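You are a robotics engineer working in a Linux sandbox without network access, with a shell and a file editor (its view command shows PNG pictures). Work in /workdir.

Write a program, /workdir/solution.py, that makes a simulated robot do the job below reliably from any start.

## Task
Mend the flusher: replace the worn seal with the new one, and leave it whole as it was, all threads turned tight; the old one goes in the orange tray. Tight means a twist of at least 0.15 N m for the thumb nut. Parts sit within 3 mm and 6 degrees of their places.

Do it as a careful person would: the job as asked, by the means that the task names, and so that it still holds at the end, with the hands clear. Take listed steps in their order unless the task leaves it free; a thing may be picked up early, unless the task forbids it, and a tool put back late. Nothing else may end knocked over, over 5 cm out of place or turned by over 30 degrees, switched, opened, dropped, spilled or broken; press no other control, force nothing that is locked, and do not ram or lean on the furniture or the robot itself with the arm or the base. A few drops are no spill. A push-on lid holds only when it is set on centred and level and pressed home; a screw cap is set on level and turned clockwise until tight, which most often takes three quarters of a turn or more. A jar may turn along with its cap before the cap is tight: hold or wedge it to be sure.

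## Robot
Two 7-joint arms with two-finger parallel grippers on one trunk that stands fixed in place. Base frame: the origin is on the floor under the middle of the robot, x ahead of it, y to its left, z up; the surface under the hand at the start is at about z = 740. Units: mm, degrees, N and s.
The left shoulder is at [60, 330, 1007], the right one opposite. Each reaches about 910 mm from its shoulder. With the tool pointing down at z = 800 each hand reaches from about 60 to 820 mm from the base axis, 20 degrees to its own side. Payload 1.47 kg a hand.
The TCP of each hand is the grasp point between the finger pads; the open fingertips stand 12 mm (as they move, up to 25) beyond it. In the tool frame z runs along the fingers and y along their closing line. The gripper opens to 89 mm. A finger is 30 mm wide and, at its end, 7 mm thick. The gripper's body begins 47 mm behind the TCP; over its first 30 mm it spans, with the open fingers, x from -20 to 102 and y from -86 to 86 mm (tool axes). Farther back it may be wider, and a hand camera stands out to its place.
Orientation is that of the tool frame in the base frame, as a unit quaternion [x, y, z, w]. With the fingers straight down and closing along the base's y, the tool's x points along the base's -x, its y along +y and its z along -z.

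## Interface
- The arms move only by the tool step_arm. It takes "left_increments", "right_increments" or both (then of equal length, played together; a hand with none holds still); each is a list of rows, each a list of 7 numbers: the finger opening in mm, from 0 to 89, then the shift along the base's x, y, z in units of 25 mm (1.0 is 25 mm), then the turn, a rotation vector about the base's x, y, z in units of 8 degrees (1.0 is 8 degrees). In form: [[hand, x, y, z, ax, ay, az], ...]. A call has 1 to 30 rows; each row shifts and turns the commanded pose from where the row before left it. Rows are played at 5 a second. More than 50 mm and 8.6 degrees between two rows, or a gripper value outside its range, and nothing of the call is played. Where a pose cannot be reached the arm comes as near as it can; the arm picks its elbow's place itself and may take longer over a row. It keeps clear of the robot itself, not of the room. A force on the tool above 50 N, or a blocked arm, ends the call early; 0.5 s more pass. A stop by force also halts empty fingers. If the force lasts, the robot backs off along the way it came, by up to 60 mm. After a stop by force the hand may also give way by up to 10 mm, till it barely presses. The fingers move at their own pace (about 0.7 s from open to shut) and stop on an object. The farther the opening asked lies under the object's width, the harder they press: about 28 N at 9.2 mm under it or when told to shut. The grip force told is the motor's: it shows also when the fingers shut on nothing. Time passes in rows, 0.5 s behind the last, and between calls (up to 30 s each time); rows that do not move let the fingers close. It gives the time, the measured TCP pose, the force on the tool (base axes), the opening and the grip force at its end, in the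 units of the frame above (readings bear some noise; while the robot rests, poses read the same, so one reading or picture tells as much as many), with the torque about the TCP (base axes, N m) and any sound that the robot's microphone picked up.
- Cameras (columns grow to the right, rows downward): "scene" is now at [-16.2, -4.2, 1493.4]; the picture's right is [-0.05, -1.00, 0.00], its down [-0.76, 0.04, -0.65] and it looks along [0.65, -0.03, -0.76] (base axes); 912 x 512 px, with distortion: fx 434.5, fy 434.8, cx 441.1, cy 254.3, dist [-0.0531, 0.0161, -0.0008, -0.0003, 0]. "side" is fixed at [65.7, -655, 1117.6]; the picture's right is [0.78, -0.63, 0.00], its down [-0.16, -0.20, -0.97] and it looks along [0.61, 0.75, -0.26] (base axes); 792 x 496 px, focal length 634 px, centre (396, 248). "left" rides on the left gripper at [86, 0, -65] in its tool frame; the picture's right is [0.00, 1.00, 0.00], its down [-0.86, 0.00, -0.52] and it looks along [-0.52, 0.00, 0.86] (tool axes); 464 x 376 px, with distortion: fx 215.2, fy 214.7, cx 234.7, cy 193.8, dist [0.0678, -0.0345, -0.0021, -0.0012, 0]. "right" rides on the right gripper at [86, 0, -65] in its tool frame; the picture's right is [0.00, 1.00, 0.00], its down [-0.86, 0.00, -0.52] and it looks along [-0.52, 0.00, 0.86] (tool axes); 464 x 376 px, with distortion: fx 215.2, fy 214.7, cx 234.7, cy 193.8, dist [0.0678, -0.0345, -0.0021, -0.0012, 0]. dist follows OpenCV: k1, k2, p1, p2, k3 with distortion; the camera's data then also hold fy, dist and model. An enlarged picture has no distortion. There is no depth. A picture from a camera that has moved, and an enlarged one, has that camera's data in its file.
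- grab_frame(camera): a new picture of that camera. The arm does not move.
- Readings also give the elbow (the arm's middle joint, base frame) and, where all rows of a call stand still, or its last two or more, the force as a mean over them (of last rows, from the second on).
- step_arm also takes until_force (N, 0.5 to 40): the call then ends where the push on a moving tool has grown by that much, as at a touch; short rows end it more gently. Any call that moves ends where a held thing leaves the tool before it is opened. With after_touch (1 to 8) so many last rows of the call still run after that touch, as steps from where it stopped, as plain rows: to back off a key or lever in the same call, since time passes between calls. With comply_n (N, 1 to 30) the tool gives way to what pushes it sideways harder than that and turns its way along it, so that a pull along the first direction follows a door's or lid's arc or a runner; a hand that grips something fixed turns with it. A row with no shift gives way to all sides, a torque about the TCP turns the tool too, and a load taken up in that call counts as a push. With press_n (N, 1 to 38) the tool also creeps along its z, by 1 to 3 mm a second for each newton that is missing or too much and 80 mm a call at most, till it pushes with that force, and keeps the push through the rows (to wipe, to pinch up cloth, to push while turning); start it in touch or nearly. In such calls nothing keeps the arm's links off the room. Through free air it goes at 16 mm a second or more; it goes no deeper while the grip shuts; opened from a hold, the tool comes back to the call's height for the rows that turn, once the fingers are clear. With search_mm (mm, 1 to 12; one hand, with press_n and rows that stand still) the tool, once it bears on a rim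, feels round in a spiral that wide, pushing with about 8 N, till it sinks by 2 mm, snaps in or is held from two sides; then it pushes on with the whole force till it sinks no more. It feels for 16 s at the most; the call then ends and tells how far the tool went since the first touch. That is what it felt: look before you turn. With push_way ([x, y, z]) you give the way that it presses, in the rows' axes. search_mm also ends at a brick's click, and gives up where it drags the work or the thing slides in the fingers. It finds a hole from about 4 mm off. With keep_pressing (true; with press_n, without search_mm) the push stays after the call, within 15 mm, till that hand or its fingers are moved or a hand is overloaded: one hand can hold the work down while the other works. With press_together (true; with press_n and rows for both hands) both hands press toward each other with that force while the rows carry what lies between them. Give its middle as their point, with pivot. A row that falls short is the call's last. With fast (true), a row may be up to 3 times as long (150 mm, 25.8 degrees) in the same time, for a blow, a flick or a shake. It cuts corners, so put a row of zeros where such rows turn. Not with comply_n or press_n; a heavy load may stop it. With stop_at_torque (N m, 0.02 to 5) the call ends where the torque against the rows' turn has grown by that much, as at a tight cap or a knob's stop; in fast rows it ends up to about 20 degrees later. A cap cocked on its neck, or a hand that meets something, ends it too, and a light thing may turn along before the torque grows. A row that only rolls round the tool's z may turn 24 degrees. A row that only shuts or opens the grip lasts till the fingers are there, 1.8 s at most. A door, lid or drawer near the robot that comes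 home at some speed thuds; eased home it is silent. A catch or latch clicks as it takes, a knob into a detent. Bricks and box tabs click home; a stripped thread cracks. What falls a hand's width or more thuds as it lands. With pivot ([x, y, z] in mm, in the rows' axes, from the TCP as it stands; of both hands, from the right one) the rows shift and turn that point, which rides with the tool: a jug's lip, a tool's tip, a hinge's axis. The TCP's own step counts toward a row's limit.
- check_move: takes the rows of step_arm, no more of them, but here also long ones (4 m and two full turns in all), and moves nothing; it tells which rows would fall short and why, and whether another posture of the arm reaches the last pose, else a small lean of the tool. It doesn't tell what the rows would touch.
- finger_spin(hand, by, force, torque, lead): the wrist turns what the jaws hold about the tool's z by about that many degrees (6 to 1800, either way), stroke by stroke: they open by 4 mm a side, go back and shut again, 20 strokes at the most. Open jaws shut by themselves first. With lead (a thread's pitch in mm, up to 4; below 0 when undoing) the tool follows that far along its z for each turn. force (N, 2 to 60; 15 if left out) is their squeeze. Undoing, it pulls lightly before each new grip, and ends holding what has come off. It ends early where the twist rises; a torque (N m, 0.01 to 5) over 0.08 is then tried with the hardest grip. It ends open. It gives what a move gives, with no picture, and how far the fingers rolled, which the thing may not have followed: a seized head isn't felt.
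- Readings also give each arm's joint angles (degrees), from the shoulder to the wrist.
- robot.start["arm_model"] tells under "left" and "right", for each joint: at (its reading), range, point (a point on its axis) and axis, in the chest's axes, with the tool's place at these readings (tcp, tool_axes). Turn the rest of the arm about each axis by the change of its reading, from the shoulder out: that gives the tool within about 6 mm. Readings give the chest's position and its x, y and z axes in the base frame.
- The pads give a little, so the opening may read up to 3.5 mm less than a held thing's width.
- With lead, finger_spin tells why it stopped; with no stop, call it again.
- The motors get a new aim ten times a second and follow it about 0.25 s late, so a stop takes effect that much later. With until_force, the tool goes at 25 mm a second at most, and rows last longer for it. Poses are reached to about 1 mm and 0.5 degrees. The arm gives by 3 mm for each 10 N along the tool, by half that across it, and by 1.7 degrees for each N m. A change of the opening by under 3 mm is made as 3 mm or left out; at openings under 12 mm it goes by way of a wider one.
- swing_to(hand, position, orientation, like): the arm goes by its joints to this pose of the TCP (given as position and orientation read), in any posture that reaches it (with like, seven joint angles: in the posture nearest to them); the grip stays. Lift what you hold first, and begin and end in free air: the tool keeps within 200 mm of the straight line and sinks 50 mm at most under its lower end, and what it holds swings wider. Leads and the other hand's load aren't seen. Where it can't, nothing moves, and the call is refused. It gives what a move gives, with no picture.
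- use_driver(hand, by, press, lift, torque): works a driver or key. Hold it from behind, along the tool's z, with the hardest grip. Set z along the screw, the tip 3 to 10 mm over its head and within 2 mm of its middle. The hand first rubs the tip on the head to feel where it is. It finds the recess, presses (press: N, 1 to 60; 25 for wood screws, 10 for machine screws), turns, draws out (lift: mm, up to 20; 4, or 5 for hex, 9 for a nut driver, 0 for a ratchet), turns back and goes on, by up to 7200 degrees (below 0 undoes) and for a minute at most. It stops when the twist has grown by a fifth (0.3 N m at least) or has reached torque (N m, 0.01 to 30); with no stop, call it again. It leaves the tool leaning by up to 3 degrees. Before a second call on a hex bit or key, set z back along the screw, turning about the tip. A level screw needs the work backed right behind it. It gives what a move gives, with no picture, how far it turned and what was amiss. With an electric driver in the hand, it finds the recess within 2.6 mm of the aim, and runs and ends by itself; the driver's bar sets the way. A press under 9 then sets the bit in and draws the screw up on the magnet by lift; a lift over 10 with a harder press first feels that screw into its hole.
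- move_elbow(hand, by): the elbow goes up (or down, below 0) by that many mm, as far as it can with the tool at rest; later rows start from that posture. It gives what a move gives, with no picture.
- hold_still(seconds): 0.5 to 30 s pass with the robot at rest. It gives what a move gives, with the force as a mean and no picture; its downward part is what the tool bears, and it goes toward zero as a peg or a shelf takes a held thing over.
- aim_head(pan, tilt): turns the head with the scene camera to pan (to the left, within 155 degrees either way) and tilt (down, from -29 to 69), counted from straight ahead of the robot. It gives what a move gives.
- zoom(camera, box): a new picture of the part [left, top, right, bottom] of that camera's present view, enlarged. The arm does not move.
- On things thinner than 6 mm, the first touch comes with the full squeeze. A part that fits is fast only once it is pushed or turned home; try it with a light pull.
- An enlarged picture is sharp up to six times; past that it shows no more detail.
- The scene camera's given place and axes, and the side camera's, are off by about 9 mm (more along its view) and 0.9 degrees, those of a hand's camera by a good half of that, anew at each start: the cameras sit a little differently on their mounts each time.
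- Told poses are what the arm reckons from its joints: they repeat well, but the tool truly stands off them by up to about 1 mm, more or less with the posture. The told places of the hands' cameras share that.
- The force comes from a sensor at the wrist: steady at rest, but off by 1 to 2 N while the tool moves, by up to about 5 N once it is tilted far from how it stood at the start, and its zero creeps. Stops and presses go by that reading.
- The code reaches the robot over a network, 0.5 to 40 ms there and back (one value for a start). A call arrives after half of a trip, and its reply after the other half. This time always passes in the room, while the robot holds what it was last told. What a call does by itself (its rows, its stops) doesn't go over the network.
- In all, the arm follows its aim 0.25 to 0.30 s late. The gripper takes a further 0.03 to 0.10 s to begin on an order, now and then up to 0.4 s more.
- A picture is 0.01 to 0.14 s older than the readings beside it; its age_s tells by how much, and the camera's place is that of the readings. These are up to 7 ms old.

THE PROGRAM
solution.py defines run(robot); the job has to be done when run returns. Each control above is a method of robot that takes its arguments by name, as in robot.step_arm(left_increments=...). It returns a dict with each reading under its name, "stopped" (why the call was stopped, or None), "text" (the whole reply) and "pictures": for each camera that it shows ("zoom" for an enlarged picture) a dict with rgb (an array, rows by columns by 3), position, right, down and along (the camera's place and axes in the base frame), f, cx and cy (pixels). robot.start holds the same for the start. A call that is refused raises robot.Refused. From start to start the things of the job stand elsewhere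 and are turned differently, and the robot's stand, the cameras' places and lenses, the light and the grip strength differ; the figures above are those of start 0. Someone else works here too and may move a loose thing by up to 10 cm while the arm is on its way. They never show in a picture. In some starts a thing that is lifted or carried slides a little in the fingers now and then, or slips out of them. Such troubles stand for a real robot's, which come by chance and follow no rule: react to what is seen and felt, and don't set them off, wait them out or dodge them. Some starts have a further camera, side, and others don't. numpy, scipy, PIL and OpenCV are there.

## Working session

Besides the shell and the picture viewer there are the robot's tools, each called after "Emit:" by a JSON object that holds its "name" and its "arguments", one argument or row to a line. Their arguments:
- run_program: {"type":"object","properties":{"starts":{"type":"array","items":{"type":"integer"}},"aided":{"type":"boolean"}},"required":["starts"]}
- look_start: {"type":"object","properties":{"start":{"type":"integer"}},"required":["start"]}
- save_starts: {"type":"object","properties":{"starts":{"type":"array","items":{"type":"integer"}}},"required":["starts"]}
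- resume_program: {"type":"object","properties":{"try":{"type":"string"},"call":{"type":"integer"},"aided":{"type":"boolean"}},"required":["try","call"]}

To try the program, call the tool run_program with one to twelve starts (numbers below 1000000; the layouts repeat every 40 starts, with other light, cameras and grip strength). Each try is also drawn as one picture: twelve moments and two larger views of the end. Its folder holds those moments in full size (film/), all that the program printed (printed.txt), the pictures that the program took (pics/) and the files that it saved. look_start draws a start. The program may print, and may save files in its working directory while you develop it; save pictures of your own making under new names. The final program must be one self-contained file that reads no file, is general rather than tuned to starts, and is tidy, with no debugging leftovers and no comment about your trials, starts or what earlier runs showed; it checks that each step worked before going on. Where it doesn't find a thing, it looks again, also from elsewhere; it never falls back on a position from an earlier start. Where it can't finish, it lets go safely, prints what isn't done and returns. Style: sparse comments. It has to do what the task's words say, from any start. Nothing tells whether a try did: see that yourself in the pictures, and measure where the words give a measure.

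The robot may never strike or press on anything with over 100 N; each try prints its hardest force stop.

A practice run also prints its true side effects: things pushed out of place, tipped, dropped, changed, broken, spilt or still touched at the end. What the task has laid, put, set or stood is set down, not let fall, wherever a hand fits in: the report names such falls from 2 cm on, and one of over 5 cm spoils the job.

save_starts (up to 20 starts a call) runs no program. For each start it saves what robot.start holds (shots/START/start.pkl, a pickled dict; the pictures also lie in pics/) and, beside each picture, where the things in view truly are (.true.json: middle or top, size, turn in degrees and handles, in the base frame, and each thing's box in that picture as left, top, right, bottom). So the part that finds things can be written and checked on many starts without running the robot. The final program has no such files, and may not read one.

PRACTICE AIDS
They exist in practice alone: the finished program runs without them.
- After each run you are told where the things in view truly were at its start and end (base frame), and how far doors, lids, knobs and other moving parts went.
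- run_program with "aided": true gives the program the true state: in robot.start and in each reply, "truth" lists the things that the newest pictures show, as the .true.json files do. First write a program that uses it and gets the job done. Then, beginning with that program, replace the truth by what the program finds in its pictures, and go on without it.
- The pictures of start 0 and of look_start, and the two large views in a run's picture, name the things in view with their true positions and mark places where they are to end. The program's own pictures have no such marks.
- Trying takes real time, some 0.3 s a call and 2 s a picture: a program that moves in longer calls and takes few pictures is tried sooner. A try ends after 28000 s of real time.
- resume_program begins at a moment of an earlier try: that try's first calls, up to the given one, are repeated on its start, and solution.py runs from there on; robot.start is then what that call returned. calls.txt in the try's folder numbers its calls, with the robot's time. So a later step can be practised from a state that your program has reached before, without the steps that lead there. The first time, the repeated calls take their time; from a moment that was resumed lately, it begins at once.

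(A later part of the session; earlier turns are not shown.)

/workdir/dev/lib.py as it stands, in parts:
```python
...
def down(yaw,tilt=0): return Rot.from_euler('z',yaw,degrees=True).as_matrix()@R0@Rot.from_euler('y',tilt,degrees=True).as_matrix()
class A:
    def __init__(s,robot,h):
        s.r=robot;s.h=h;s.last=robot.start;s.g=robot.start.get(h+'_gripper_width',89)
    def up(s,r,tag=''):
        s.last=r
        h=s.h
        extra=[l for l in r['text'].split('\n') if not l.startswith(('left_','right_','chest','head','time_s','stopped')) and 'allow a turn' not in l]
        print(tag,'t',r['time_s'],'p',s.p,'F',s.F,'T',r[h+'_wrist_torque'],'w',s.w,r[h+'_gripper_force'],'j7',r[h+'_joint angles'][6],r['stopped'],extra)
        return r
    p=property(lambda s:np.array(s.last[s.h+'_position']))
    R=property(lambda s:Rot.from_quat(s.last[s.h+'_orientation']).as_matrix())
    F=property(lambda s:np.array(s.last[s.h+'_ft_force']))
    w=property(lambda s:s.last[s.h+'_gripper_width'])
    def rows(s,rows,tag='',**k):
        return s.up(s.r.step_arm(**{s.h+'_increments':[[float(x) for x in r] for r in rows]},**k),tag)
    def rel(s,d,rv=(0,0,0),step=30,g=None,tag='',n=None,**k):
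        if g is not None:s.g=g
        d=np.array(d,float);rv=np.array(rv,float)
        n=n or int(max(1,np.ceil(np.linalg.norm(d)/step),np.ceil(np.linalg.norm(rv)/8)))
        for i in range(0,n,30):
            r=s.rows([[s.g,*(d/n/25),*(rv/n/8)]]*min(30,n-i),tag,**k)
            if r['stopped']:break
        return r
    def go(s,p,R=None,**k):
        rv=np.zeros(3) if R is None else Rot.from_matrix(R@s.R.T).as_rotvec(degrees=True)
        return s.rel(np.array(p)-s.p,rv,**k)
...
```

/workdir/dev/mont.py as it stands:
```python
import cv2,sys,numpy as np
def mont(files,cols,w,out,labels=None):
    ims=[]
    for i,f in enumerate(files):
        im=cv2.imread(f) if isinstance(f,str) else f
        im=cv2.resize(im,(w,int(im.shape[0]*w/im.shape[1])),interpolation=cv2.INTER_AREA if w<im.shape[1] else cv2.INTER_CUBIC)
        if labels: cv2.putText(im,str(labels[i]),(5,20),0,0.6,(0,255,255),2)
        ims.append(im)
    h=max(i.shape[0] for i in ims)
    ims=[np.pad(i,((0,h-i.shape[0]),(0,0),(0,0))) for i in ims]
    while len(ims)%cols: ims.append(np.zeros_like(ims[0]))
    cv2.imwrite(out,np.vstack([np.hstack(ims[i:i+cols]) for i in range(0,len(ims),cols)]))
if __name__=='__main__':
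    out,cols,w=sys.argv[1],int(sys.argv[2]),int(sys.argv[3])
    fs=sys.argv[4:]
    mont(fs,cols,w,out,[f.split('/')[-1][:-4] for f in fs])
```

Emit:
{"name": "resume_program", "arguments": {
  "try": "007_start0",
  "call": 81,
  "aided": true
}}

```text
start 0: the program ran to its end; ended at 305 s after 27 calls; force stops 0; side effects: none; picture: runs/008_start0/film.png
truly, at the start (base frame, mm): valve seat middle [621.0, 203.0, 813.0], turned -110.0 degrees; new seal middle [638.0, 368.0, 757.0], turned -81.0 degrees; valve cage middle [621.0, 203.0, 816.0], turned -110.0 degrees; thumb nut middle [621.0, 203.0, 864.0], turned -110.0 degrees; rod cap middle [621.0, 203.0, 884.0], turned -110.0 degrees; worn seal middle [621.0, 203.0, 793.0], turned -110.0 degrees; orange tray top [595.0, -285.0, 744.0], turned -90.0 degrees; spares tray middle [638.0, 368.0, 749.0], turned -81.0 degrees
truly, at the end (base frame, mm): valve seat middle [621.0, 203.0, 813.0], turned -110.0 degrees; new seal middle [638.0, 368.0, 757.0], turned -81.0 degrees; lift tube middle [370.0, 260.0, 767.0], turned -110.0 degrees; float middle [369.0, 260.0, 770.0], turned -111.0 degrees; valve cage middle [481.0, 349.0, 781.0], turned -111.0 degrees; thumb nut middle [481.0, 200.0, 746.0], turned -118.0 degrees; rod cap middle [479.0, 119.0, 749.0], turned -111.0 degrees; worn seal middle [621.0, 203.0, 793.0], turned -110.0 degrees; orange tray top [595.0, -285.0, 744.0], turned -90.0 degrees; spares tray middle [638.0, 368.0, 749.0], turned -81.0 degrees; flusher leaflet middle [886.0, 46.0, 873.0], turned -100.0 degrees
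 t 282.1 p [621.  203.3 999.5] F [ 0.4 -0.1 -0.3] T [0.04, 0.04, -0.01] w 60.5 0.0 j7 3.6 None []
 t 283.5 p [621.7 202.9 999.9] F [ 0.6 -0.3  0. ] T [0.06, 0.07, -0.01] w 47.2 0.1 j7 -24.4 None []
 t 285.1 p [620.6 202.7 930.2] F [ 0.4 -0.3  0.2] T [0.07, 0.05, 0.0] w 36.3 0.0 j7 3.8 None []
 t 286.6 p [621.  203.3 866.2] F [ 0.3  0.  -0.1] T [-0.01, 0.04, 0.01] w 36.3 0.1 j7 4.0 None []
grip t 287.8 p [620.7 203.2 867.1] F [ 0.2  0.  -0.1] T [0.01, 0.02, 0.0] w 23.5 27.8 j7 4.0 None []
 t 289.7 p [621.1 203.5 916.8] F [ 0.3 -0.1 -0.3] T [0.04, 0.02, -0.01] w 23.5 27.8 j7 3.8 None []
 t 291.7 p [621.2 203.3 971.8] F [ 0.3 -0.1 -0.7] T [0.02, 0.03, 0.0] w 23.5 28.3 j7 3.6 None []
     lift tube [622.0, 203.0, 928.0] [44.0, 42.0, 54.0] -110.0 0 [901.0, 955.0]
     float [622.0, 203.0, 931.0] [44.0, 44.0, 28.0] -110.0 0 [917.0, 945.0]
     new seal [638.0, 368.0, 757.0] [48.0, 46.0, 6.0] -81.0 0 [754.0, 760.0]
     lift tube [622.0, 203.0, 928.0] [44.0, 42.0, 54.0] -110.0 0 [901.0, 955.0]
     float [622.0, 203.0, 931.0] [44.0, 44.0, 28.0] -110.0 0 [917.0, 945.0]
     worn seal [621.0, 203.0, 793.0] [48.0, 46.0, 6.0] -110.0 0 [790.0, 796.0]
 t 294.2 p [369.8 260.  971.4] F [ 0.3  0.  -0.5] T [0.02, 0.01, 0.0] w 23.5 27.5 j7 1.1 None []
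 t 296.0 p [370.4 260.2 818.5] F [ 0.1  0.  -0.1] T [0.01, -0.02, -0.01] w 23.5 27.9 j7 0.8 None []
down t 297.9 p [369.8 260.4 810.7] F [-0.1  0.  -0.1] T [0.03, -0.01, 0.0] w 23.5 28.0 j7 0.8 stopped in row 7 (left hand): the force on the tool changed by as much as was asked; the commanded pose now lies on the row's line, as far along as the tool got []
grip t 299.2 p [369.8 260.4 810.7] F [ 0.4 -0.3  0. ] T [0.07, 0.05, 0.0] w 39.7 0.0 j7 0.8 None []
 t 300.2 p [369.5 259.5 859.5] F [ 0.2  0.1 -0.3] T [0.0, 0.01, -0.03] w 39.7 0.1 j7 1.9 None []
     lift tube [370.0, 260.0, 767.0] [44.0, 42.0, 54.0] -110.0 0 [740.0, 794.0]
     float [369.0, 260.0, 770.0] [44.0, 44.0, 28.0] -111.0 0 [756.0, 784.0]
 t 301.5 p [369.9 259.7 960.6] F [ 0.1 -0.1 -0.3] T [0.03, 0.0, -0.01] w 39.7 0.1 j7 0.6 None []
 t 303.9 p [622.2 203.3 930. ] F [ 0.  -0.3  0. ] T [0.07, -0.03, 0.01] w 65.5 0.0 j7 3.9 None []
 t 305.4 p [620.3 202.7 930. ] F [ 0.1  0.1 -0.2] T [-0.02, 0.0, 0.03] w 65.5 0.0 j7 8.4 None []
[[ 0.85 -0.17  0.49]
 [-0.15 -0.98 -0.08]
 [ 0.5  -0.   -0.87]]
```

```bash
cd /workdir; D=$(ls -d runs/* | tail -1); tail -3 $D/calls.txt; cd $D/pics; python3 /workdir/dev/mont.py /workdir/dev/v.png 3 640 $(ls *zoom.png)
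```

```text
106 305.4 s step_arm
107 305.4 s grab_frame
108 305.4 s zoom
```

View /workdir/dev/v.png

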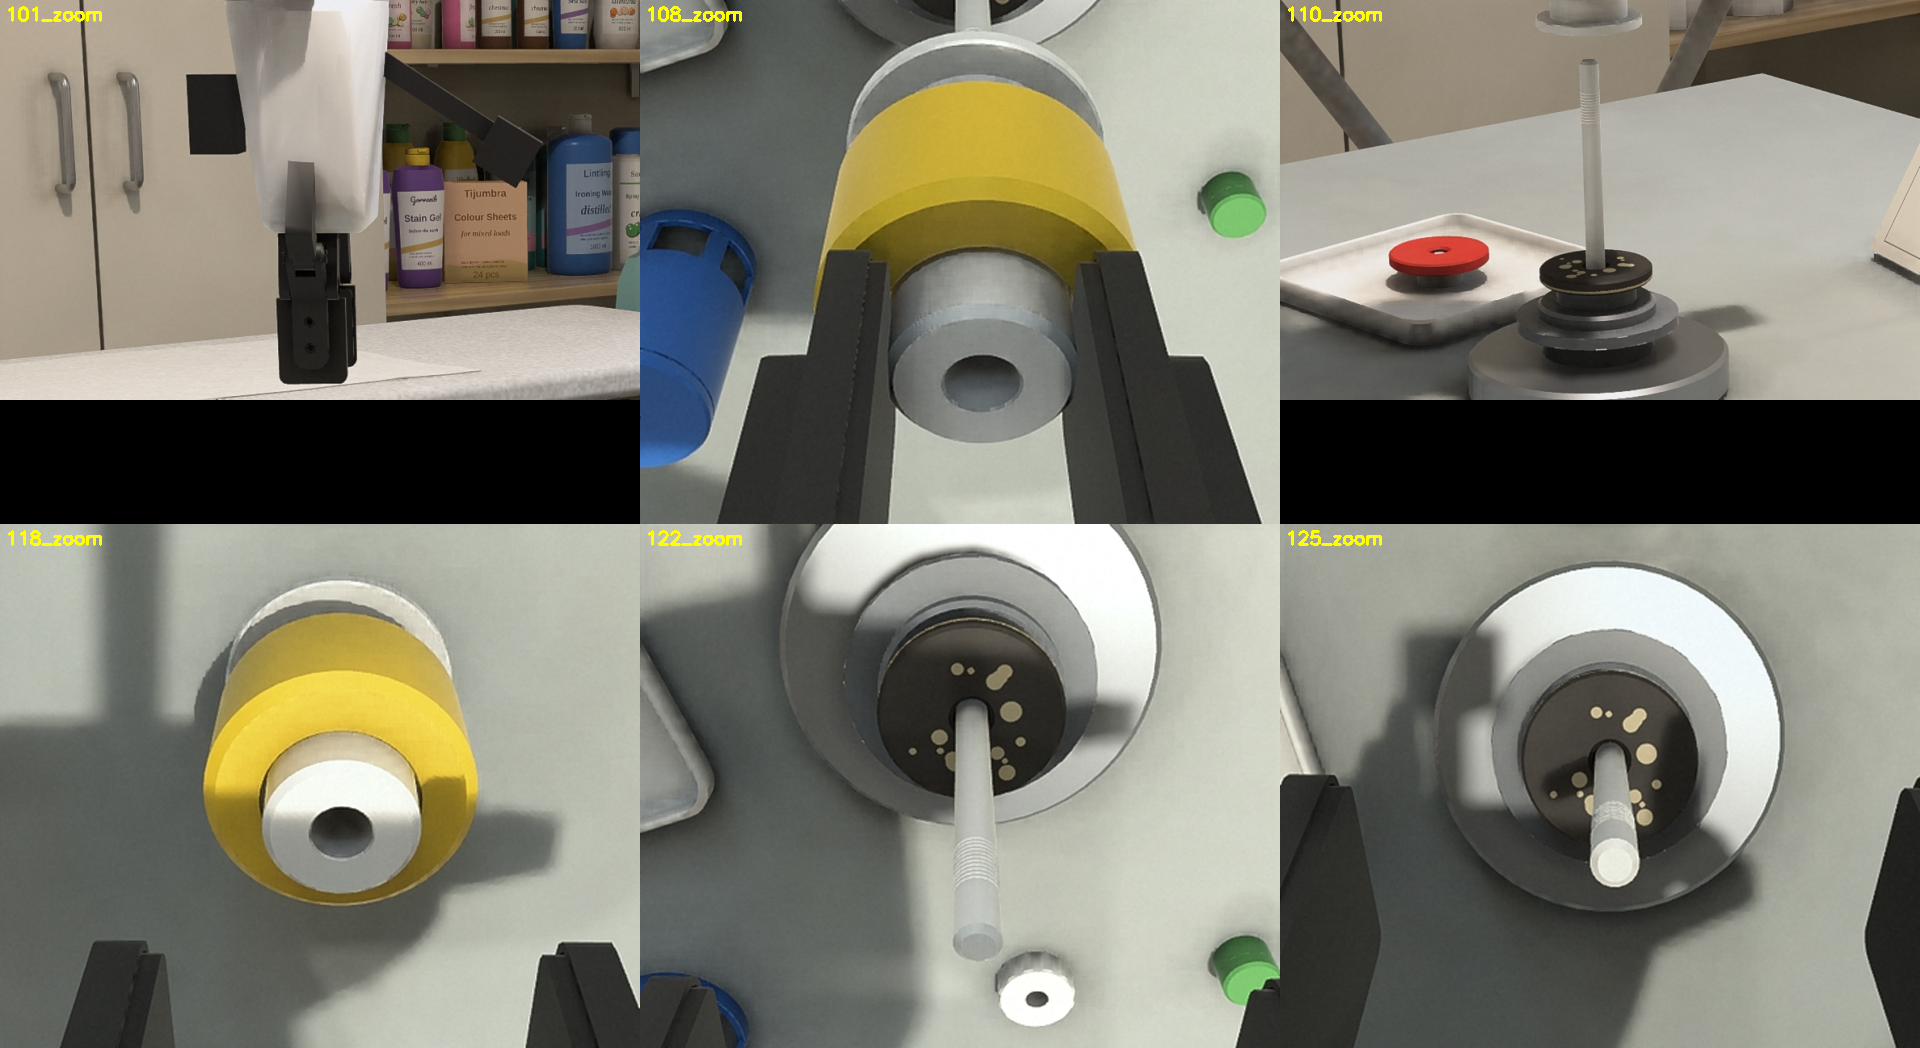

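```bash
cd /workdir; cat > solution.py <<'E'
import sys; sys.path.insert(0,'/workdir/dev')
from lib import *
import time
def run(robot):
    t0=time.time()
    a=A(robot,'left'); b=A(robot,'right')
    a.up=lambda r,tag='':setattr(a,'last',r) or r
    b.rel([0,-220,0])
    a.rel([0,0,0],[0,0,-170])
    R=down(170); c=np.array([620,200,1000.])
    a.go(c,R)
    def ser(tag,moves):
        nonlocal c
        out=[]
        for m in moves:
            a.rows([[89,*(np.array(d)/25),0,0,0] for d in m]); c=c+np.sum(m,0)
            out.append('%.1f %.1f %.1f'%tuple(a.p-c))
        print(tag,' | '.join(out))
    ser('zero',[[(0,0,0)]]*3)
    ser('z30',[[(0,0,-30)],[(0,0,30)]]*5)
    ser('z2',[[(0,0,-2)]]*5+[[(0,0,2)]]*5)
    ser('x.3',[[(.3,0,0)]]*5+[[(-.3,0,0)]]*5)
    ser('y.3',[[(0,.3,0)]]*5+[[(0,-.3,0)]]*5)
    ser('z30+00',[[(0,0,-30),(0,0,0),(0,0,0)],[(0,0,30),(0,0,0),(0,0,0)]]*4)
    ser('z30slow',[[(0,0,-3)]*10,[(0,0,3)]*10]*3)
    ser('z30ease',[[(0,0,-24),(0,0,-4),(0,0,-1.5),(0,0,-.5)],[(0,0,24),(0,0,4),(0,0,1.5),(0,0,.5)]]*4)
    for st,fast in ((24,False),(25.5,True)):
      for sg in (1,-1,-1,1):
        t=a.last['time_s']
        a.rows([[89,0,0,0,0,0,sg*st/8]]*6,fast=fast); print('roll',round(a.last['time_s']-t,1),a.p-c,a.last['left_joint angles'],a.last['stopped'])
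    print('real',time.time()-t0,t0)
E
```

```text
(no output)
```

Emit:
{"name": "run_program", "arguments": {
  "starts": [0,1,4]
}}

```text
start 0: the program ran to its end; ended at 93 s after 76 calls; force stops 0; side effects: none; picture: runs/009_start0/film.png
truly, at the start (base frame, mm): valve seat middle [621.0, 203.0, 813.0], turned -110.0 degrees; new seal middle [638.0, 368.0, 757.0], turned -81.0 degrees; valve cage middle [621.0, 203.0, 816.0], turned -110.0 degrees; thumb nut middle [621.0, 203.0, 864.0], turned -110.0 degrees; rod cap middle [621.0, 203.0, 884.0], turned -110.0 degrees; worn seal middle [621.0, 203.0, 793.0], turned -110.0 degrees; orange tray top [595.0, -285.0, 744.0], turned -90.0 degrees; spares tray middle [638.0, 368.0, 749.0], turned -81.0 degrees
truly, at the end (base frame, mm): valve seat middle [621.0, 203.0, 813.0], turned -110.0 degrees; new seal middle [638.0, 368.0, 757.0], turned -81.0 degrees; valve cage middle [621.0, 203.0, 816.0], turned -110.0 degrees; thumb nut middle [621.0, 203.0, 864.0], turned -110.0 degrees; rod cap middle [621.0, 203.0, 884.0], turned -110.0 degrees; worn seal middle [621.0, 203.0, 793.0], turned -110.0 degrees; orange tray top [595.0, -285.0, 744.0], turned -90.0 degrees; spares tray middle [638.0, 368.0, 749.0], turned -81.0 degrees; flusher leaflet middle [886.0, 46.0, 873.0], turned -100.0 degrees
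 t 3.0 p [ 378.2 -321.8 1148.1] F [ 0.  -0.6 -0.2] T [0.1, -0.02, 0.01] w 88.8 0.1 j7 -163.5 None []
zero -0.2 -0.1 0.3 | -0.3 -0.1 0.4 | -0.3 -0.1 0.4
z30 -1.0 0.0 0.9 | -0.3 0.4 -0.2 | -0.8 -0.7 1.0 | -0.5 -0.3 0.0 | -0.9 -0.4 0.2 | -1.1 -0.6 1.2 | -0.3 -0.4 0.7 | -0.8 0.0 0.0 | -0.6 0.3 0.2 | -0.8 -0.1 -0.3
z2 -0.7 -0.3 0.5 | -0.6 -0.3 0.5 | -0.6 0.0 0.7 | -0.8 0.1 0.4 | -0.8 0.3 0.2 | -0.7 0.0 0.4 | -0.8 0.0 0.2 | -0.6 -0.2 0.7 | -0.9 -0.4 0.3 | -0.6 -0.4 0.7
x.3 -0.8 -0.3 0.4 | -0.2 -0.2 0.4 | -0.6 -0.2 0.2 | -0.8 -0.2 0.2 | -0.3 -0.1 0.4 | -0.9 -0.1 0.2 | -0.6 -0.1 0.3 | -0.3 -0.1 0.3 | -0.9 -0.1 0.3 | -0.6 -0.1 0.5
y.3 -0.6 -0.4 0.5 | -0.4 0.5 0.1 | -0.5 0.1 0.2 | -0.5 -0.2 0.1 | -0.5 -0.5 0.1 | -0.5 -0.2 0.1 | -0.5 0.1 0.1 | -0.5 0.4 0.1 | -0.6 -0.7 0.4 | -0.5 -0.2 0.3
z30+00 -0.5 -0.3 0.4 | -0.7 0.1 0.4 | -0.3 -0.2 0.3 | -0.4 0.2 0.4 | -0.4 -0.3 0.3 | -0.6 -0.3 0.6 | -0.5 -0.1 0.3 | -0.7 -0.3 0.2
z30slow -0.8 0.5 0.1 | -0.5 -0.1 -0.2 | -0.7 -0.1 0.2 | -0.8 -0.1 0.6 | -0.8 -0.1 0.6 | -0.6 0.0 0.7
z30ease -0.2 0.1 0.1 | -0.7 -0.8 0.1 | -0.7 -0.2 0.5 | 0.0 0.1 0.4 | -0.9 -0.2 0.1 | -0.5 0.4 0.6 | -0.8 -0.2 0.9 | -0.8 0.0 0.2
roll 1.7 [0.1 0.1 0.3] [-0.3, 20.3, 16.4, 86.1, -5.7, 74.4, 151.1] None
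roll 1.9 [-0.2  0.   0.5] [-17.9, 23.9, 39.3, 85.8, -15.4, 75.8, 13.1] None
roll 1.9 [-0.3  0.2  0.1] [-33.4, 33.7, 64.0, 84.8, -30.4, 80.4, -122.1] None
roll 1.8 [-1.  -0.2  0.1] [-17.7, 23.8, 38.9, 85.8, -14.9, 75.9, 13.0] None
roll 1.7 [-0.9  0.   0.1] [-0.8, 20.2, 17.0, 86.3, -5.8, 74.4, 159.9] None
roll 1.8 [-1.   0.3 -0.3] [-17.3, 23.5, 38.4, 86.2, -15.0, 75.4, 12.5] None
roll 1.7 [-0.2  0.4  0.6] [-34.2, 34.4, 65.4, 84.8, -31.5, 80.7, -130.9] None
roll 1.8 [-0.1  0.1  0.8] [-17.5, 24.0, 38.9, 85.3, -15.0, 76.2, 13.0] None
real 57.17021703720093 1798305146.7364833

start 1: the program ran to its end; ended at 86 s after 76 calls; force stops 0; side effects: none; picture: runs/009_start1/film.png
truly, at the start (base frame, mm): valve seat middle [580.0, 204.0, 813.0], turned -86.0 degrees; new seal middle [621.0, 349.0, 757.0], turned -99.0 degrees; valve cage middle [580.0, 204.0, 816.0], turned -86.0 degrees; thumb nut middle [580.0, 204.0, 864.0], turned -86.0 degrees; rod cap middle [580.0, 204.0, 884.0], turned -86.0 degrees; orange tray top [597.0, -309.0, 744.0], turned -98.0 degrees
truly, at the end (base frame, mm): valve seat middle [580.0, 204.0, 813.0], turned -86.0 degrees; new seal middle [621.0, 349.0, 757.0], turned -99.0 degrees; valve cage middle [580.0, 204.0, 816.0], turned -86.0 degrees; thumb nut middle [580.0, 204.0, 864.0], turned -86.0 degrees; rod cap middle [580.0, 204.0, 884.0], turned -86.0 degrees; worn seal middle [580.0, 204.0, 793.0], turned -86.0 degrees; orange tray top [597.0, -309.0, 744.0], turned -98.0 degrees; scrap tray middle [597.0, -309.0, 752.0], turned -98.0 degrees
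 t 2.2 p [ 380.3 -310.8 1140.4] F [ 0.2 -0.2 -0.1] T [0.03, 0.03, 0.0] w 88.9 0.1 j7 -164.8 None []
zero -299.6 25.5 153.7 | -299.6 25.5 153.7 | -299.6 25.5 153.7
z30 -300.0 25.5 153.4 | -299.2 25.6 154.0 | -299.7 25.2 153.5 | -299.7 25.2 153.8 | -300.0 25.0 153.1 | -299.5 25.0 153.6 | -299.7 25.2 152.9 | -299.0 25.1 153.4 | -300.0 25.8 153.4 | -299.7 24.9 153.7
z2 -299.6 25.1 153.6 | -299.8 25.3 153.3 | -299.6 25.1 153.3 | -299.5 25.1 153.6 | -299.7 25.1 153.4 | -299.8 25.0 153.4 | -299.7 25.2 153.3 | -299.6 25.0 153.7 | -299.6 25.0 153.7 | -299.7 25.0 153.7
x.3 -299.9 25.0 153.6 | -299.3 25.2 153.5 | -299.6 25.2 153.6 | -299.9 25.2 153.6 | -300.2 25.2 153.5 | -299.9 25.2 153.6 | -300.7 25.1 153.5 | -300.4 25.1 153.5 | -300.1 25.1 153.4 | -300.8 25.1 153.5
y.3 -300.8 24.8 153.6 | -300.6 25.5 153.5 | -300.6 25.2 153.6 | -300.6 24.9 153.6 | -300.4 25.8 153.8 | -300.4 26.0 153.7 | -300.6 25.0 153.4 | -300.6 25.4 153.5 | -300.6 25.7 153.5 | -300.5 25.0 153.7
z30+00 -300.4 25.2 152.9 | -300.3 25.5 153.4 | -300.4 25.5 153.6 | -300.9 25.4 153.4 | -300.6 25.5 153.2 | -300.6 25.5 153.3 | -300.7 25.4 153.3 | -300.8 25.3 153.2
z30slow -300.5 25.3 153.2 | -300.7 25.5 153.7 | -300.8 25.5 153.4 | -300.6 25.6 153.9 | -300.6 25.4 153.1 | -300.4 25.4 153.7
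z30ease -300.1 25.3 153.5 | -300.3 25.2 153.2 | -300.3 25.2 153.4 | -300.4 25.2 153.5 | -300.1 25.4 153.1 | -300.3 25.5 153.6 | -300.2 25.4 153.3 | -300.0 25.3 153.5
roll 1.8 [-299.7   24.7  153.1] [119.1, -67.3, -35.1, 111.9, -39.7, 123.8, -69.1] None
roll 1.7 [-300.1   25.6  153.6] [163.3, -88.3, -17.4, 104.1, -48.0, 156.5, -175.6] None
roll 0.8 [-300.2   25.5  153.7] [163.2, -88.1, -17.6, 104.1, -47.9, 156.5, -175.4] None
roll 1.7 [-300.    25.7  153.1] [118.9, -67.4, -35.0, 112.0, -39.7, 123.7, -69.3] None
roll 1.7 [-299.9   24.8  152.7] [71.5, -42.5, -27.4, 116.0, -18.7, 102.7, 51.2] None
roll 1.9 [-300.3   25.7  153.1] [118.7, -67.6, -34.8, 112.2, -39.6, 123.5, -69.6] None
roll 1.7 [-299.7   25.5  152.9] [163.7, -88.6, -17.1, 104.4, -48.1, 156.8, -175.5] None
roll 1.8 [-300.    25.6  153. ] [116.4, -65.8, -35.4, 112.3, -38.7, 122.2, -62.5] None
real 55.08269667625427 1798305148.0714655

start 4: the program ran to its end; ended at 86 s after 76 calls; force stops 0; side effects: none; picture: runs/009_start4/film.png
truly, at the start (base frame, mm): valve seat middle [499.0, 89.0, 813.0], turned -127.0 degrees; new seal middle [592.0, 313.0, 757.0], turned -89.0 degrees; valve cage middle [499.0, 89.0, 816.0], turned -127.0 degrees; thumb nut middle [499.0, 89.0, 864.0], turned -127.0 degrees; rod cap middle [499.0, 89.0, 884.0], turned -127.0 degrees; worn seal middle [499.0, 89.0, 793.0], turned -127.0 degrees; orange tray top [609.0, -265.0, 744.0], turned -92.0 degrees; scrap tray middle [609.0, -265.0, 752.0], turned -92.0 degrees; spares tray middle [592.0, 313.0, 749.0], turned -89.0 degrees
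truly, at the end (base frame, mm): valve seat middle [499.0, 89.0, 813.0], turned -127.0 degrees; new seal middle [592.0, 313.0, 757.0], turned -89.0 degrees; valve cage middle [499.0, 89.0, 816.0], turned -127.0 degrees; thumb nut middle [499.0, 89.0, 864.0], turned -127.0 degrees; rod cap middle [499.0, 89.0, 884.0], turned -127.0 degrees; worn seal middle [499.0, 89.0, 793.0], turned -127.0 degrees; orange tray top [609.0, -265.0, 744.0], turned -92.0 degrees; scrap tray middle [609.0, -265.0, 752.0], turned -92.0 degrees; spares tray middle [592.0, 313.0, 749.0], turned -89.0 degrees
 t 2.2 p [ 436.2 -374.2 1048.2] F [ 0.   0.1 -0.3] T [0.0, -0.01, 0.0] w 88.8 0.0 j7 -157.1 None []
zero -228.3 46.0 83.0 | -228.2 46.0 83.0 | -228.2 46.0 83.0
z30 -227.6 45.9 89.8 | -228.2 46.1 89.7 | -228.4 46.2 89.3 | -228.3 45.5 89.7 | -228.4 46.1 89.8 | -228.1 46.6 90.4 | -228.3 45.9 89.8 | -228.8 45.9 90.0 | -228.0 45.7 89.8 | -228.4 45.9 89.7
z2 -228.5 45.9 89.5 | -228.4 45.8 89.4 | -228.7 45.9 89.3 | -227.5 45.8 89.9 | -228.5 45.9 89.8 | -228.4 45.8 89.8 | -228.6 45.9 89.9 | -228.5 45.9 89.4 | -228.4 45.9 89.6 | -228.3 45.8 89.4
x.3 -228.0 46.0 89.5 | -228.2 46.0 89.5 | -228.5 46.0 89.5 | -227.9 46.3 89.4 | -228.5 46.2 89.4 | -228.2 46.2 89.4 | -227.9 46.2 89.4 | -227.6 46.2 89.4 | -228.1 46.1 89.7 | -227.8 46.1 89.7
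y.3 -227.8 45.8 89.7 | -227.8 45.5 89.7 | -228.0 45.9 89.4 | -228.0 45.6 89.4 | -228.0 45.3 89.4 | -228.0 45.6 89.4 | -228.0 45.9 89.4 | -228.0 46.2 89.4 | -228.0 45.5 89.6 | -228.0 45.9 89.6
z30+00 -228.6 45.9 89.6 | -228.2 46.0 89.4 | -228.3 46.0 89.6 | -228.2 45.9 90.0 | -228.1 45.9 90.2 | -228.0 45.9 89.8 | -228.7 45.8 89.9 | -228.5 45.8 89.8
z30slow -228.1 45.8 89.4 | -228.4 45.7 90.1 | -228.3 46.0 89.6 | -228.3 45.7 89.6 | -228.6 45.5 89.7 | -227.9 45.9 89.4
z30ease -228.5 45.7 90.2 | -228.0 46.1 89.5 | -228.1 45.6 89.9 | -227.6 45.9 89.8 | -228.0 46.1 89.6 | -228.4 46.4 89.7 | -227.9 45.7 89.6 | -227.7 46.1 89.7
roll 1.9 [-227.9   46.3   90.1] [127.3, -82.4, -40.3, 114.0, -56.4, 129.7, -48.9] None
roll 1.8 [-228.1   46.1   90. ] [155.5, -99.2, -21.4, 109.7, -65.6, 156.3, -175.1] None
roll 0.7 [-228.1   46.    90. ] [155.4, -99.0, -21.6, 109.7, -65.6, 156.3, -174.8] None
roll 1.8 [-227.7   45.6   89.2] [127.3, -82.4, -40.5, 114.0, -56.4, 129.5, -48.8] None
roll 1.7 [-228.6   45.9   89.1] [96.2, -54.7, -47.6, 118.6, -38.1, 102.0, 81.8] None
roll 1.7 [-227.6   45.6   89.8] [127.4, -82.8, -40.2, 114.0, -56.5, 129.6, -49.3] None
roll 1.8 [-227.7   46.    89.3] [155.9, -99.3, -21.2, 109.6, -65.8, 156.6, -175.5] None
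roll 1.7 [-227.7   45.9   89.8] [125.7, -81.1, -41.1, 114.3, -55.8, 128.0, -41.2] None
real 55.80676317214966 1798305147.649482
```

```bash
cd /workdir; for D in $(ls -d runs/* | tail -3); do tail -1 $D/printed.txt; done; cat $(ls -d runs/* | tail -3|head -1)/printed.txt
```

```text
real 57.17021703720093 1798305146.7364833
real 55.08269667625427 1798305148.0714655
real 55.80676317214966 1798305147.649482
 t 3.0 p [ 378.2 -321.8 1148.1] F [ 0.  -0.6 -0.2] T [0.1, -0.02, 0.01] w 88.8 0.1 j7 -163.5 None []
zero -0.2 -0.1 0.3 | -0.3 -0.1 0.4 | -0.3 -0.1 0.4
z30 -1.0 0.0 0.9 | -0.3 0.4 -0.2 | -0.8 -0.7 1.0 | -0.5 -0.3 0.0 | -0.9 -0.4 0.2 | -1.1 -0.6 1.2 | -0.3 -0.4 0.7 | -0.8 0.0 0.0 | -0.6 0.3 0.2 | -0.8 -0.1 -0.3
z2 -0.7 -0.3 0.5 | -0.6 -0.3 0.5 | -0.6 0.0 0.7 | -0.8 0.1 0.4 | -0.8 0.3 0.2 | -0.7 0.0 0.4 | -0.8 0.0 0.2 | -0.6 -0.2 0.7 | -0.9 -0.4 0.3 | -0.6 -0.4 0.7
x.3 -0.8 -0.3 0.4 | -0.2 -0.2 0.4 | -0.6 -0.2 0.2 | -0.8 -0.2 0.2 | -0.3 -0.1 0.4 | -0.9 -0.1 0.2 | -0.6 -0.1 0.3 | -0.3 -0.1 0.3 | -0.9 -0.1 0.3 | -0.6 -0.1 0.5
y.3 -0.6 -0.4 0.5 | -0.4 0.5 0.1 | -0.5 0.1 0.2 | -0.5 -0.2 0.1 | -0.5 -0.5 0.1 | -0.5 -0.2 0.1 | -0.5 0.1 0.1 | -0.5 0.4 0.1 | -0.6 -0.7 0.4 | -0.5 -0.2 0.3
z30+00 -0.5 -0.3 0.4 | -0.7 0.1 0.4 | -0.3 -0.2 0.3 | -0.4 0.2 0.4 | -0.4 -0.3 0.3 | -0.6 -0.3 0.6 | -0.5 -0.1 0.3 | -0.7 -0.3 0.2
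z30slow -0.8 0.5 0.1 | -0.5 -0.1 -0.2 | -0.7 -0.1 0.2 | -0.8 -0.1 0.6 | -0.8 -0.1 0.6 | -0.6 0.0 0.7
z30ease -0.2 0.1 0.1 | -0.7 -0.8 0.1 | -0.7 -0.2 0.5 | 0.0 0.1 0.4 | -0.9 -0.2 0.1 | -0.5 0.4 0.6 | -0.8 -0.2 0.9 | -0.8 0.0 0.2
roll 1.7 [0.1 0.1 0.3] [-0.3, 20.3, 16.4, 86.1, -5.7, 74.4, 151.1] None
roll 1.9 [-0.2  0.   0.5] [-17.9, 23.9, 39.3, 85.8, -15.4, 75.8, 13.1] None
roll 1.9 [-0.3  0.2  0.1] [-33.4, 33.7, 64.0, 84.8, -30.4, 80.4, -122.1] None
roll 1.8 [-1.  -0.2  0.1] [-17.7, 23.8, 38.9, 85.8, -14.9, 75.9, 13.0] None
roll 1.7 [-0.9  0.   0.1] [-0.8, 20.2, 17.0, 86.3, -5.8, 74.4, 159.9] None
roll 1.8 [-1.   0.3 -0.3] [-17.3, 23.5, 38.4, 86.2, -15.0, 75.4, 12.5] None
roll 1.7 [-0.2  0.4  0.6] [-34.2, 34.4, 65.4, 84.8, -31.5, 80.7, -130.9] None
roll 1.8 [-0.1  0.1  0.8] [-17.5, 24.0, 38.9, 85.3, -15.0, 76.2, 13.0] None
real 57.17021703720093 1798305146.7364833
```

```bash
cd /workdir; cat > dev/p1_vision.py <<'E'
"""Mend the flusher: take it apart, change the seal, build it up again."""
from collections import namedtuple

import cv2
import numpy as np
from scipy.spatial import cKDTree
from scipy.spatial.transform import Rotation

UP = np.array([0.0, 0.0, 1.0])
TABLE = 740.0


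def unit(v):
    v = np.asarray(v, float)
    return v / np.maximum(np.linalg.norm(v, axis=-1, keepdims=True), 1e-9)


def turn(degrees):
    return Rotation.from_rotvec(np.asarray(degrees, float), degrees=True).as_matrix()


def rotvec(matrix):
    return Rotation.from_matrix(matrix).as_rotvec(degrees=True)


def at(p, z):
    return np.array([p[0], p[1], z], float)


def apart(a, b):
    return float(np.hypot(a[0] - b[0], a[1] - b[1]))


def lean(axis):
    return float(np.degrees(np.arccos(np.clip(axis[2], -1, 1))))


def frame_of(axis):
    side = unit(np.cross([0, 1, 0] if abs(axis[1]) < 0.9 else [1, 0, 0], axis))
    return np.column_stack([side, np.cross(axis, side), axis])


def grid(*ranges):
    return np.stack(np.meshgrid(*ranges, indexing="ij"), -1).reshape(-1, len(ranges))


def span(reach, step):
    n = int(round(reach / step))
    return np.arange(-n, n + 1) * float(step)


# ---------------------------------------------------------------- shapes

Drum = namedtuple("Drum", "r low high bevel bore", defaults=(0.0, 0.0))


class Shape:
    """A round body as a stack of drums; its origin is the middle of its underside."""

    def __init__(self, *drums):
        self.drums = drums
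        self.height = max(d.high for d in drums)
        self.radius = max(d.r for d in drums)

    def __add__(self, other):
        return Shape(*self.drums, *other.drums)

    def raised(self, z):
        return Shape(*(d._replace(low=d.low + z, high=d.high + z) for d in self.drums))

    def hides(self, points, eye):
        way = eye - points
        rise = np.where(np.abs(way[:, 2]) < 1e-6, 1e-6, way[:, 2])
        nearest = -(points[:, :2] * way[:, :2]).sum(1) / ((way[:, :2] ** 2).sum(1) + 1e-9)
        hidden = np.zeros(len(points), bool)
        for d in self.drums:
            for r, low, high in ((d.r, d.low + d.bevel, d.high - d.bevel), (d.r - d.bevel, d.low, d.high)):
                a, b = (low - 0.05 - points[:, 2]) / rise, (high - 0.05 - points[:, 2]) / rise
                first, last = np.maximum(np.minimum(a, b), 0), np.maximum(a, b)
                t = np.clip(nearest, first, last)[:, None]
                hidden |= (last > first) & (np.linalg.norm(points[:, :2] + t * way[:, :2], axis=1) < r - 0.05)
        return hidden

    def outline(self, base, axis, eye, gap):
        """Points and tangents of the edges that can be seen from the eye."""
        frame = frame_of(axis)
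        eye = (eye - base) @ frame
        points, tangents = [], []
        for d in self.drums:
            rims = {(d.r, d.low + d.bevel), (d.r, d.high - d.bevel), (d.r - d.bevel, d.high), (d.bore, d.high)}
            for r, z in sorted(rims):
                if r > 0:
                    a = np.linspace(0, 2 * np.pi, max(12, int(2 * np.pi * np.sqrt(12 * r) / gap)), endpoint=False)
                    points.append(np.column_stack([r * np.cos(a), r * np.sin(a), np.full(len(a), z)]))
                    tangents.append(np.column_stack([-np.sin(a), np.cos(a), 0 * a]))
            away = np.hypot(*eye[:2])
            if away > 1.2 * d.r:
                z = np.arange(d.low + d.bevel + gap / 2, d.high - d.bevel, 1.5 * gap)
                for a in np.arctan2(eye[1], eye[0]) + np.array([1, -1]) * np.arccos(d.r / away):
                    points.append(np.column_stack([0 * z + d.r * np.cos(a), 0 * z + d.r * np.sin(a), z]))
                    tangents.append(np.tile(UP, (len(z), 1)))
        points, tangents = np.vstack(points), np.vstack(tangents)
        seen = ~self.hides(points, eye)
        return base + points[seen] @ frame.T, tangents[seen] @ frame.T


SEAT = Shape(Drum(56, 0, 16, 2), Drum(34, 29, 35, 0.6), Drum(25.5, 35, 40), Drum(18, 40, 50), Drum(4, 50, 146, 1.2))
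SEAL = Shape(Drum(24, 0, 6, 0.8, 5))
TUBE = Shape(Drum(22, 0, 3, 0.5), Drum(16, 3, 16), Drum(12, 16, 54, 1, 4.8))
FLOAT = Shape(Drum(22, 0, 28, 2, 13))
CAGE = Shape(Drum(29, 0, 83, 1.5, 4.8))
NUT = Shape(Drum(14.6, 0, 12, 0.5, 4.6))
CAP = Shape(Drum(11, 0, 17, 1.2))


# ---------------------------------------------------------------- pictures

def fingertip(opening):
    """How far the fingertips stand beyond the TCP."""
    return float(np.interp(opening, [0, 22, 30, 45, 58, 75, 89], [25.0, 25.3, 25.0, 23.7, 21.7, 17.4, 12.7]))


class View:
    """A picture with its camera; mount is the camera's shift and turn from its told place."""

    def __init__(self, picture, mount=None, fingers=None):
        self.rgb = np.ascontiguousarray(picture["rgb"]).astype(np.float32)
        self.told = np.array(picture["position"], float)
        self.told_axes = Rotation.from_matrix(
            np.column_stack([picture["right"], picture["down"], picture["along"]])).as_matrix()
        self.f = np.array([picture["f"], picture.get("fy", picture["f"])], float)
        self.c = np.array([picture["cx"], picture["cy"]], float) - 0.5
        self.dist = np.array(picture.get("dist", np.zeros(5)), float)
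        self.size = np.array(self.rgb.shape[1::-1])
        self.fingers = fingers
        self.fields = {}
        self.smooth = cv2.GaussianBlur(self.rgb, (0, 0), 0.9)
        self.set_mount(np.zeros(6) if mount is None else mount)

    def set_mount(self, mount):
        self.eye = self.told + self.told_axes @ mount[:3]
        self.axes = self.told_axes @ turn(mount[3:])

    def project(self, points):
        q = (points - self.eye) @ self.axes
        depth = np.maximum(q[..., 2], 1e-3)
        x, y = q[..., 0] / depth, q[..., 1] / depth
        if self.dist.any():
            k1, k2, p1, p2, k3 = self.dist
            r2 = np.minimum(x * x + y * y, 2.5)
            s = 1 + r2 * (k1 + r2 * (k2 + r2 * k3))
            x, y = x * s + 2 * p1 * x * y + p2 * (r2 + 2 * x * x), y * s + p1 * (r2 + 2 * y * y) + 2 * p2 * x * y
        return np.stack([x, y], -1) * self.f + self.c

    def on_level(self, pixel, z):
        lens = np.array([[self.f[0], 0, self.c[0]], [0, self.f[1], self.c[1]], [0, 0, 1]])
        ray = self.axes @ np.append(cv2.undistortPoints(np.array([[pixel]], float), lens, self.dist), 1)
        return self.eye + ray * (z - self.eye[2]) / min(ray[2], -1e-3)

    def scale(self, point):
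        """Pixels a millimetre."""
        return self.f[0] / max((point - self.eye) @ self.axes[:, 2], 20)

    def inside(self, pixels, margin=2):
        return ((pixels >= margin) & (pixels < self.size - 1 - margin)).all(-1)

    def behind_fingers(self, points):
        hidden = np.zeros(len(points), bool)
        if self.fingers is not None:
            place, axes, opening = self.fingers
            p, eye = (points - place) @ axes, (self.eye - place) @ axes
            for x in np.linspace(-15, 15, 7):
                t = (x - p[:, 0]) / np.where(np.abs(eye[0] - p[:, 0]) < 1e-3, 1e-3, eye[0] - p[:, 0])
                q = p + t[:, None] * (eye - p)
                out = np.abs(q[:, 1]) - opening / 2
                hidden |= (t > 0) & (t < 1) & (q[:, 2] < fingertip(opening)) & (out > 0.3) & (out < 16)
        return hidden

    def edges_of(self, shape, base, axis, gap):
        """The shape's edge points, their pixels and their normals in the picture."""
        points, tangents = shape.outline(base, axis, self.eye, gap)
        pixels = self.project(points)
        way = unit(self.project(points + 0.2 * tangents) - pixels)
        seen = ~self.behind_fingers(points)
        return points[seen], pixels[seen], np.column_stack([-way[:, 1], way[:, 0]])[seen]

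    def field(self, blur):
        """Each pixel's edge direction as a doubled angle, of length 1 on a clear edge."""
        blur = round(max(blur, 0.8) * 4) / 4
        if blur not in self.fields:
            soft = cv2.GaussianBlur(self.rgb, (0, 0), blur)
            gx, gy = (cv2.Sobel(soft, cv2.CV_32F, i, 1 - i) * (blur / 8) for i in (1, 0))
            xx, xy, yy = (gx * gx).sum(2), (gx * gy).sum(2), (gy * gy).sum(2)
            floor = 6.0 + 6 * np.median((xx + yy)[::3, ::3])
            self.fields[blur] = ((xx - yy + 2j * xy) / (xx + yy + floor)).astype(np.complex64)
        return self.fields[blur]

    def agreement(self, pixels, normals, blur):
        ij = np.clip(np.rint(pixels), 0, self.size - 1).astype(int)
        value = (self.field(blur)[ij[..., 1], ij[..., 0]] * (normals[..., 0] - 1j * normals[..., 1]) ** 2).real
        return value * self.inside(pixels)

    def offsets(self, pixels, normals, reach):
        """How far along each normal the nearest good edge lies, and how clear it is."""
        steps = span(reach + 1.5, 0.5)
        line = (pixels[:, None] + steps[:, None] * normals[:, None]).astype(np.float32)
        colour = cv2.remap(self.smooth, line[..., 0], line[..., 1], cv2.INTER_CUBIC, borderMode=cv2.BORDER_REPLICATE)
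        slope = np.linalg.norm(colour[:, 2:] - colour[:, :-2], axis=2)
        before, middle, after = slope[:, :-2], slope[:, 1:-1], slope[:, 2:]
        steps = steps[2:-2]
        clear = np.clip(self.agreement(line[:, 2:-2], normals[:, None], 1.0), 0, 1)
        merit = ((middle >= before) & (middle > after)) * clear * middle ** 0.3 * np.exp(-(steps / reach) ** 2)
        k, n = merit.argmax(1), np.arange(len(pixels))
        bend = np.minimum(before[n, k] - 2 * middle[n, k] + after[n, k], -1e-6)
        fine = np.clip(0.25 * (before[n, k] - after[n, k]) / bend, -0.25, 0.25)
        return steps[k] + fine, clear[n, k] * (merit[n, k] > 0)

    def colour_at(self, points):
        ij = np.clip(np.rint(self.project(points)), 0, self.size - 1).astype(int)
        return self.smooth[ij[..., 1], ij[..., 0]]


Fit = namedtuple("Fit", "base axis score mount")


def sweep(view, shape, base, axis, shifts, step):
    """How well the shape's edges agree with the picture at each shift from base."""
    scale = view.scale(base)
    points, _, normals = view.edges_of(shape, base, axis, max(3.0, shape.radius / 6))
    if len(points) < 12:
        return np.zeros(len(shifts))
    scores = []
    for part in np.array_split(shifts, 1 + len(shifts) * len(points) // 150000):
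        pixels = view.project(points + part[:, None])
        count = np.maximum(view.inside(pixels).sum(1), 0.6 * len(points))
        scores.append(view.agreement(pixels, normals, 0.5 * step * scale).sum(1) / count)
    return np.concatenate(scores)


def refine(views, shape, base, axis=UP, give=(5, 5, 0), tip=0.0, mount=None, loose=0.0, reaches=(4, 3, 2, 1.5, 1.5)):
    """Least squares on edges. give (mm), tip (degrees) and loose (the mount) say how far each may be off."""
    sigma = np.concatenate([give, [tip] * 3, loose * np.array([3.5, 3.5, 3.5, 0.4, 0.4, 0.4])])
    x = np.zeros(12)
    if loose:
        x[6:] = mount
    score = 0.0
    for reach in reaches:
        rows, misses, weights, hits = [], [], [], []
        here, way = base + x[:3], turn(x[3:6]) @ axis
        for view in views:
            if loose:
                view.set_mount(x[6:])
            points, pixels, normals = view.edges_of(shape, here, way, 1.2)
            seen = view.inside(pixels, 4)
            if seen.sum() < 20:
                continue
            points, pixels, normals = points[seen], pixels[seen], normals[seen]
            miss, clear = view.offsets(pixels, normals, reach)
            q = (points - view.eye) @ view.axes
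            g = np.column_stack([normals, -(normals * q[:, :2]).sum(1) / q[:, 2]]) * view.f[0] / q[:, 2:]
            world = g @ view.axes.T
            rows.append(np.hstack([world, np.radians(np.cross(points - here, world)), -g, np.radians(np.cross(g, q))]))
            misses.append(miss)
            weights.append(clear * 120 / len(miss))
            hits.append(np.mean(clear * np.exp(-(miss / 1.3) ** 2)))
        if not rows:
            return Fit(here, way, 0.0, mount)
        rows, misses, weights = np.vstack(rows) * sigma, np.concatenate(misses), np.concatenate(weights)
        held = np.divide(x, sigma, out=np.zeros(12), where=sigma > 0)
        change = np.zeros(12)
        for _ in range(4):
            w = weights / (1 + ((misses - rows @ change) / (0.4 * reach)) ** 2)
            change = np.linalg.solve(rows.T @ (rows * w[:, None]) + np.eye(12), rows.T @ (w * misses) - held)
        x += change * sigma
        score = float(np.mean(hits))
    return Fit(base + x[:3], turn(x[3:6]) @ axis, score, x[6:] if loose else mount)


def search(view, shape, centre, radius, axis=UP, keep=3):
    """Fits of the shape at the height of centre and within radius of it, the best first."""
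    step = max(1.0, 1.3 / view.scale(centre), radius / 90)
    tile = min(radius, 24.0)
    local = grid(span(tile, step), span(tile, step), [0.0])
    places, scores = [], []
    for shift in grid(*[span(np.ceil(radius / (2 * tile) - 0.5) * 2 * tile, 2 * tile)] * 2, [0.0]):
        if np.linalg.norm(shift) < radius + 1.42 * tile and view.inside(view.project(centre + shift), -30):
            places.append(centre + shift + local)
            scores.append(sweep(view, shape, centre + shift, axis, local, step))
    if not places:
        return []
    places, scores = np.vstack(places), np.concatenate(scores)
    fits = []
    for _ in range(keep):
        best = places[scores.argmax()]
        scores[np.linalg.norm(places - best, axis=1) < 4 * step] = -1
        near = grid(span(1.5 * step, step / 3), span(1.5 * step, step / 3), [0.0])
        best = best + near[sweep(view, shape, best, axis, near, step / 3).argmax()]
        fits.append(refine([view], shape, best, axis))
    return sorted(fits, key=lambda fit: -fit.score)
E
cat > dev/vt.py <<'E'
import json,cv2,numpy as np,sys
sys.path.insert(0,'/workdir/dev')
from mont import mont
np.set_printoptions(precision=2,suppress=True,linewidth=200)
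def load(path):
    p=json.load(open(path+'.json')); p['rgb']=cv2.imread(path+'.png')[...,::-1]; return p
def draw(view,items,k=2):
    im=cv2.resize(view.rgb.astype(np.uint8)[...,::-1],None,fx=k,fy=k,interpolation=cv2.INTER_CUBIC)
    for shape,base,axis in items:
        _,px,_=view.edges_of(shape,base,axis,1.5)
        for u in px:
            if np.abs(u).max()<5000: cv2.circle(im,tuple(np.rint(((u+.5)*k-.5)*8).astype(int)),8,(255,0,255),-1,cv2.LINE_AA,3)
    return im
E
cat > dev/t1.py <<'E'
from vt import *
from p1_vision import *
import time
R='/workdir/runs/'
X=np.array([621,203,740.])
LIFT=TUBE+FLOAT.raised(16)
WH=SEAT+CAGE.raised(35)
items=[('004_start0/pics/064_zoom',WH+NUT.raised(118)+CAP.raised(136),X),
('005_start0/pics/032_zoom',CAP,np.array([479,119,740.])),
('005_start0/pics/037_zoom',WH+NUT.raised(118),X),
('007_start0/pics/068_zoom',NUT,np.array([481,200,740.])),
('007_start0/pics/089_zoom',CAGE,np.array([481,349,740.])),
('007_start0/pics/095_zoom',SEAT+SEAL.raised(50)+LIFT.raised(56),X),
('008_start0/pics/118_zoom',LIFT,np.array([370,260,740.])),
('008_start0/pics/122_zoom',SEAT+SEAL.raised(50),X),
('008_start0/pics/110_zoom',SEAT+SEAL.raised(50),X)]
ims=[]
for f,sh,c in items:
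    v=View(load(R+f)); t=time.time()
    fs=search(v,sh,c,10)
    g=refine([v],sh,fs[0].base,give=(5,5,5),tip=1,reaches=(5,5,4,4,3,2,1.5,1.5))
    print(f,[(x.base-c,round(x.score,2)) for x in fs[:2]],g.base-c,g.axis*57.3,round(g.score,2),round(time.time()-t,2))
    ims.append(draw(v,[(sh,g.base,g.axis)]))
mont(ims,3,660,'/workdir/dev/v.png')
E
cd dev; python3 t1.py
```

```text
004_start0/pics/064_zoom [(array([-0.84, -4.74,  0.  ]), 0.23), (array([ 3.27, -3.8 ,  0.  ]), 0.22)] [ 2.96 -4.33  5.08] [-0.31  0.2  57.3 ] 0.29 0.14
005_start0/pics/032_zoom [(array([-1.95, -1.91,  0.  ]), 0.23), (array([ 5.05, -3.65,  0.  ]), 0.19)] [ 0.38 -2.57  2.74] [-1.16  0.96 57.28] 0.3 0.05Traceback (most recent call last):
  File "/workdir/dev/t1.py", line 21, in <module>
    g=refine([v],sh,fs[0].base,give=(5,5,5),tip=1,reaches=(5,5,4,4,3,2,1.5,1.5))
                    ~~^^^
IndexError: list index out of range
```

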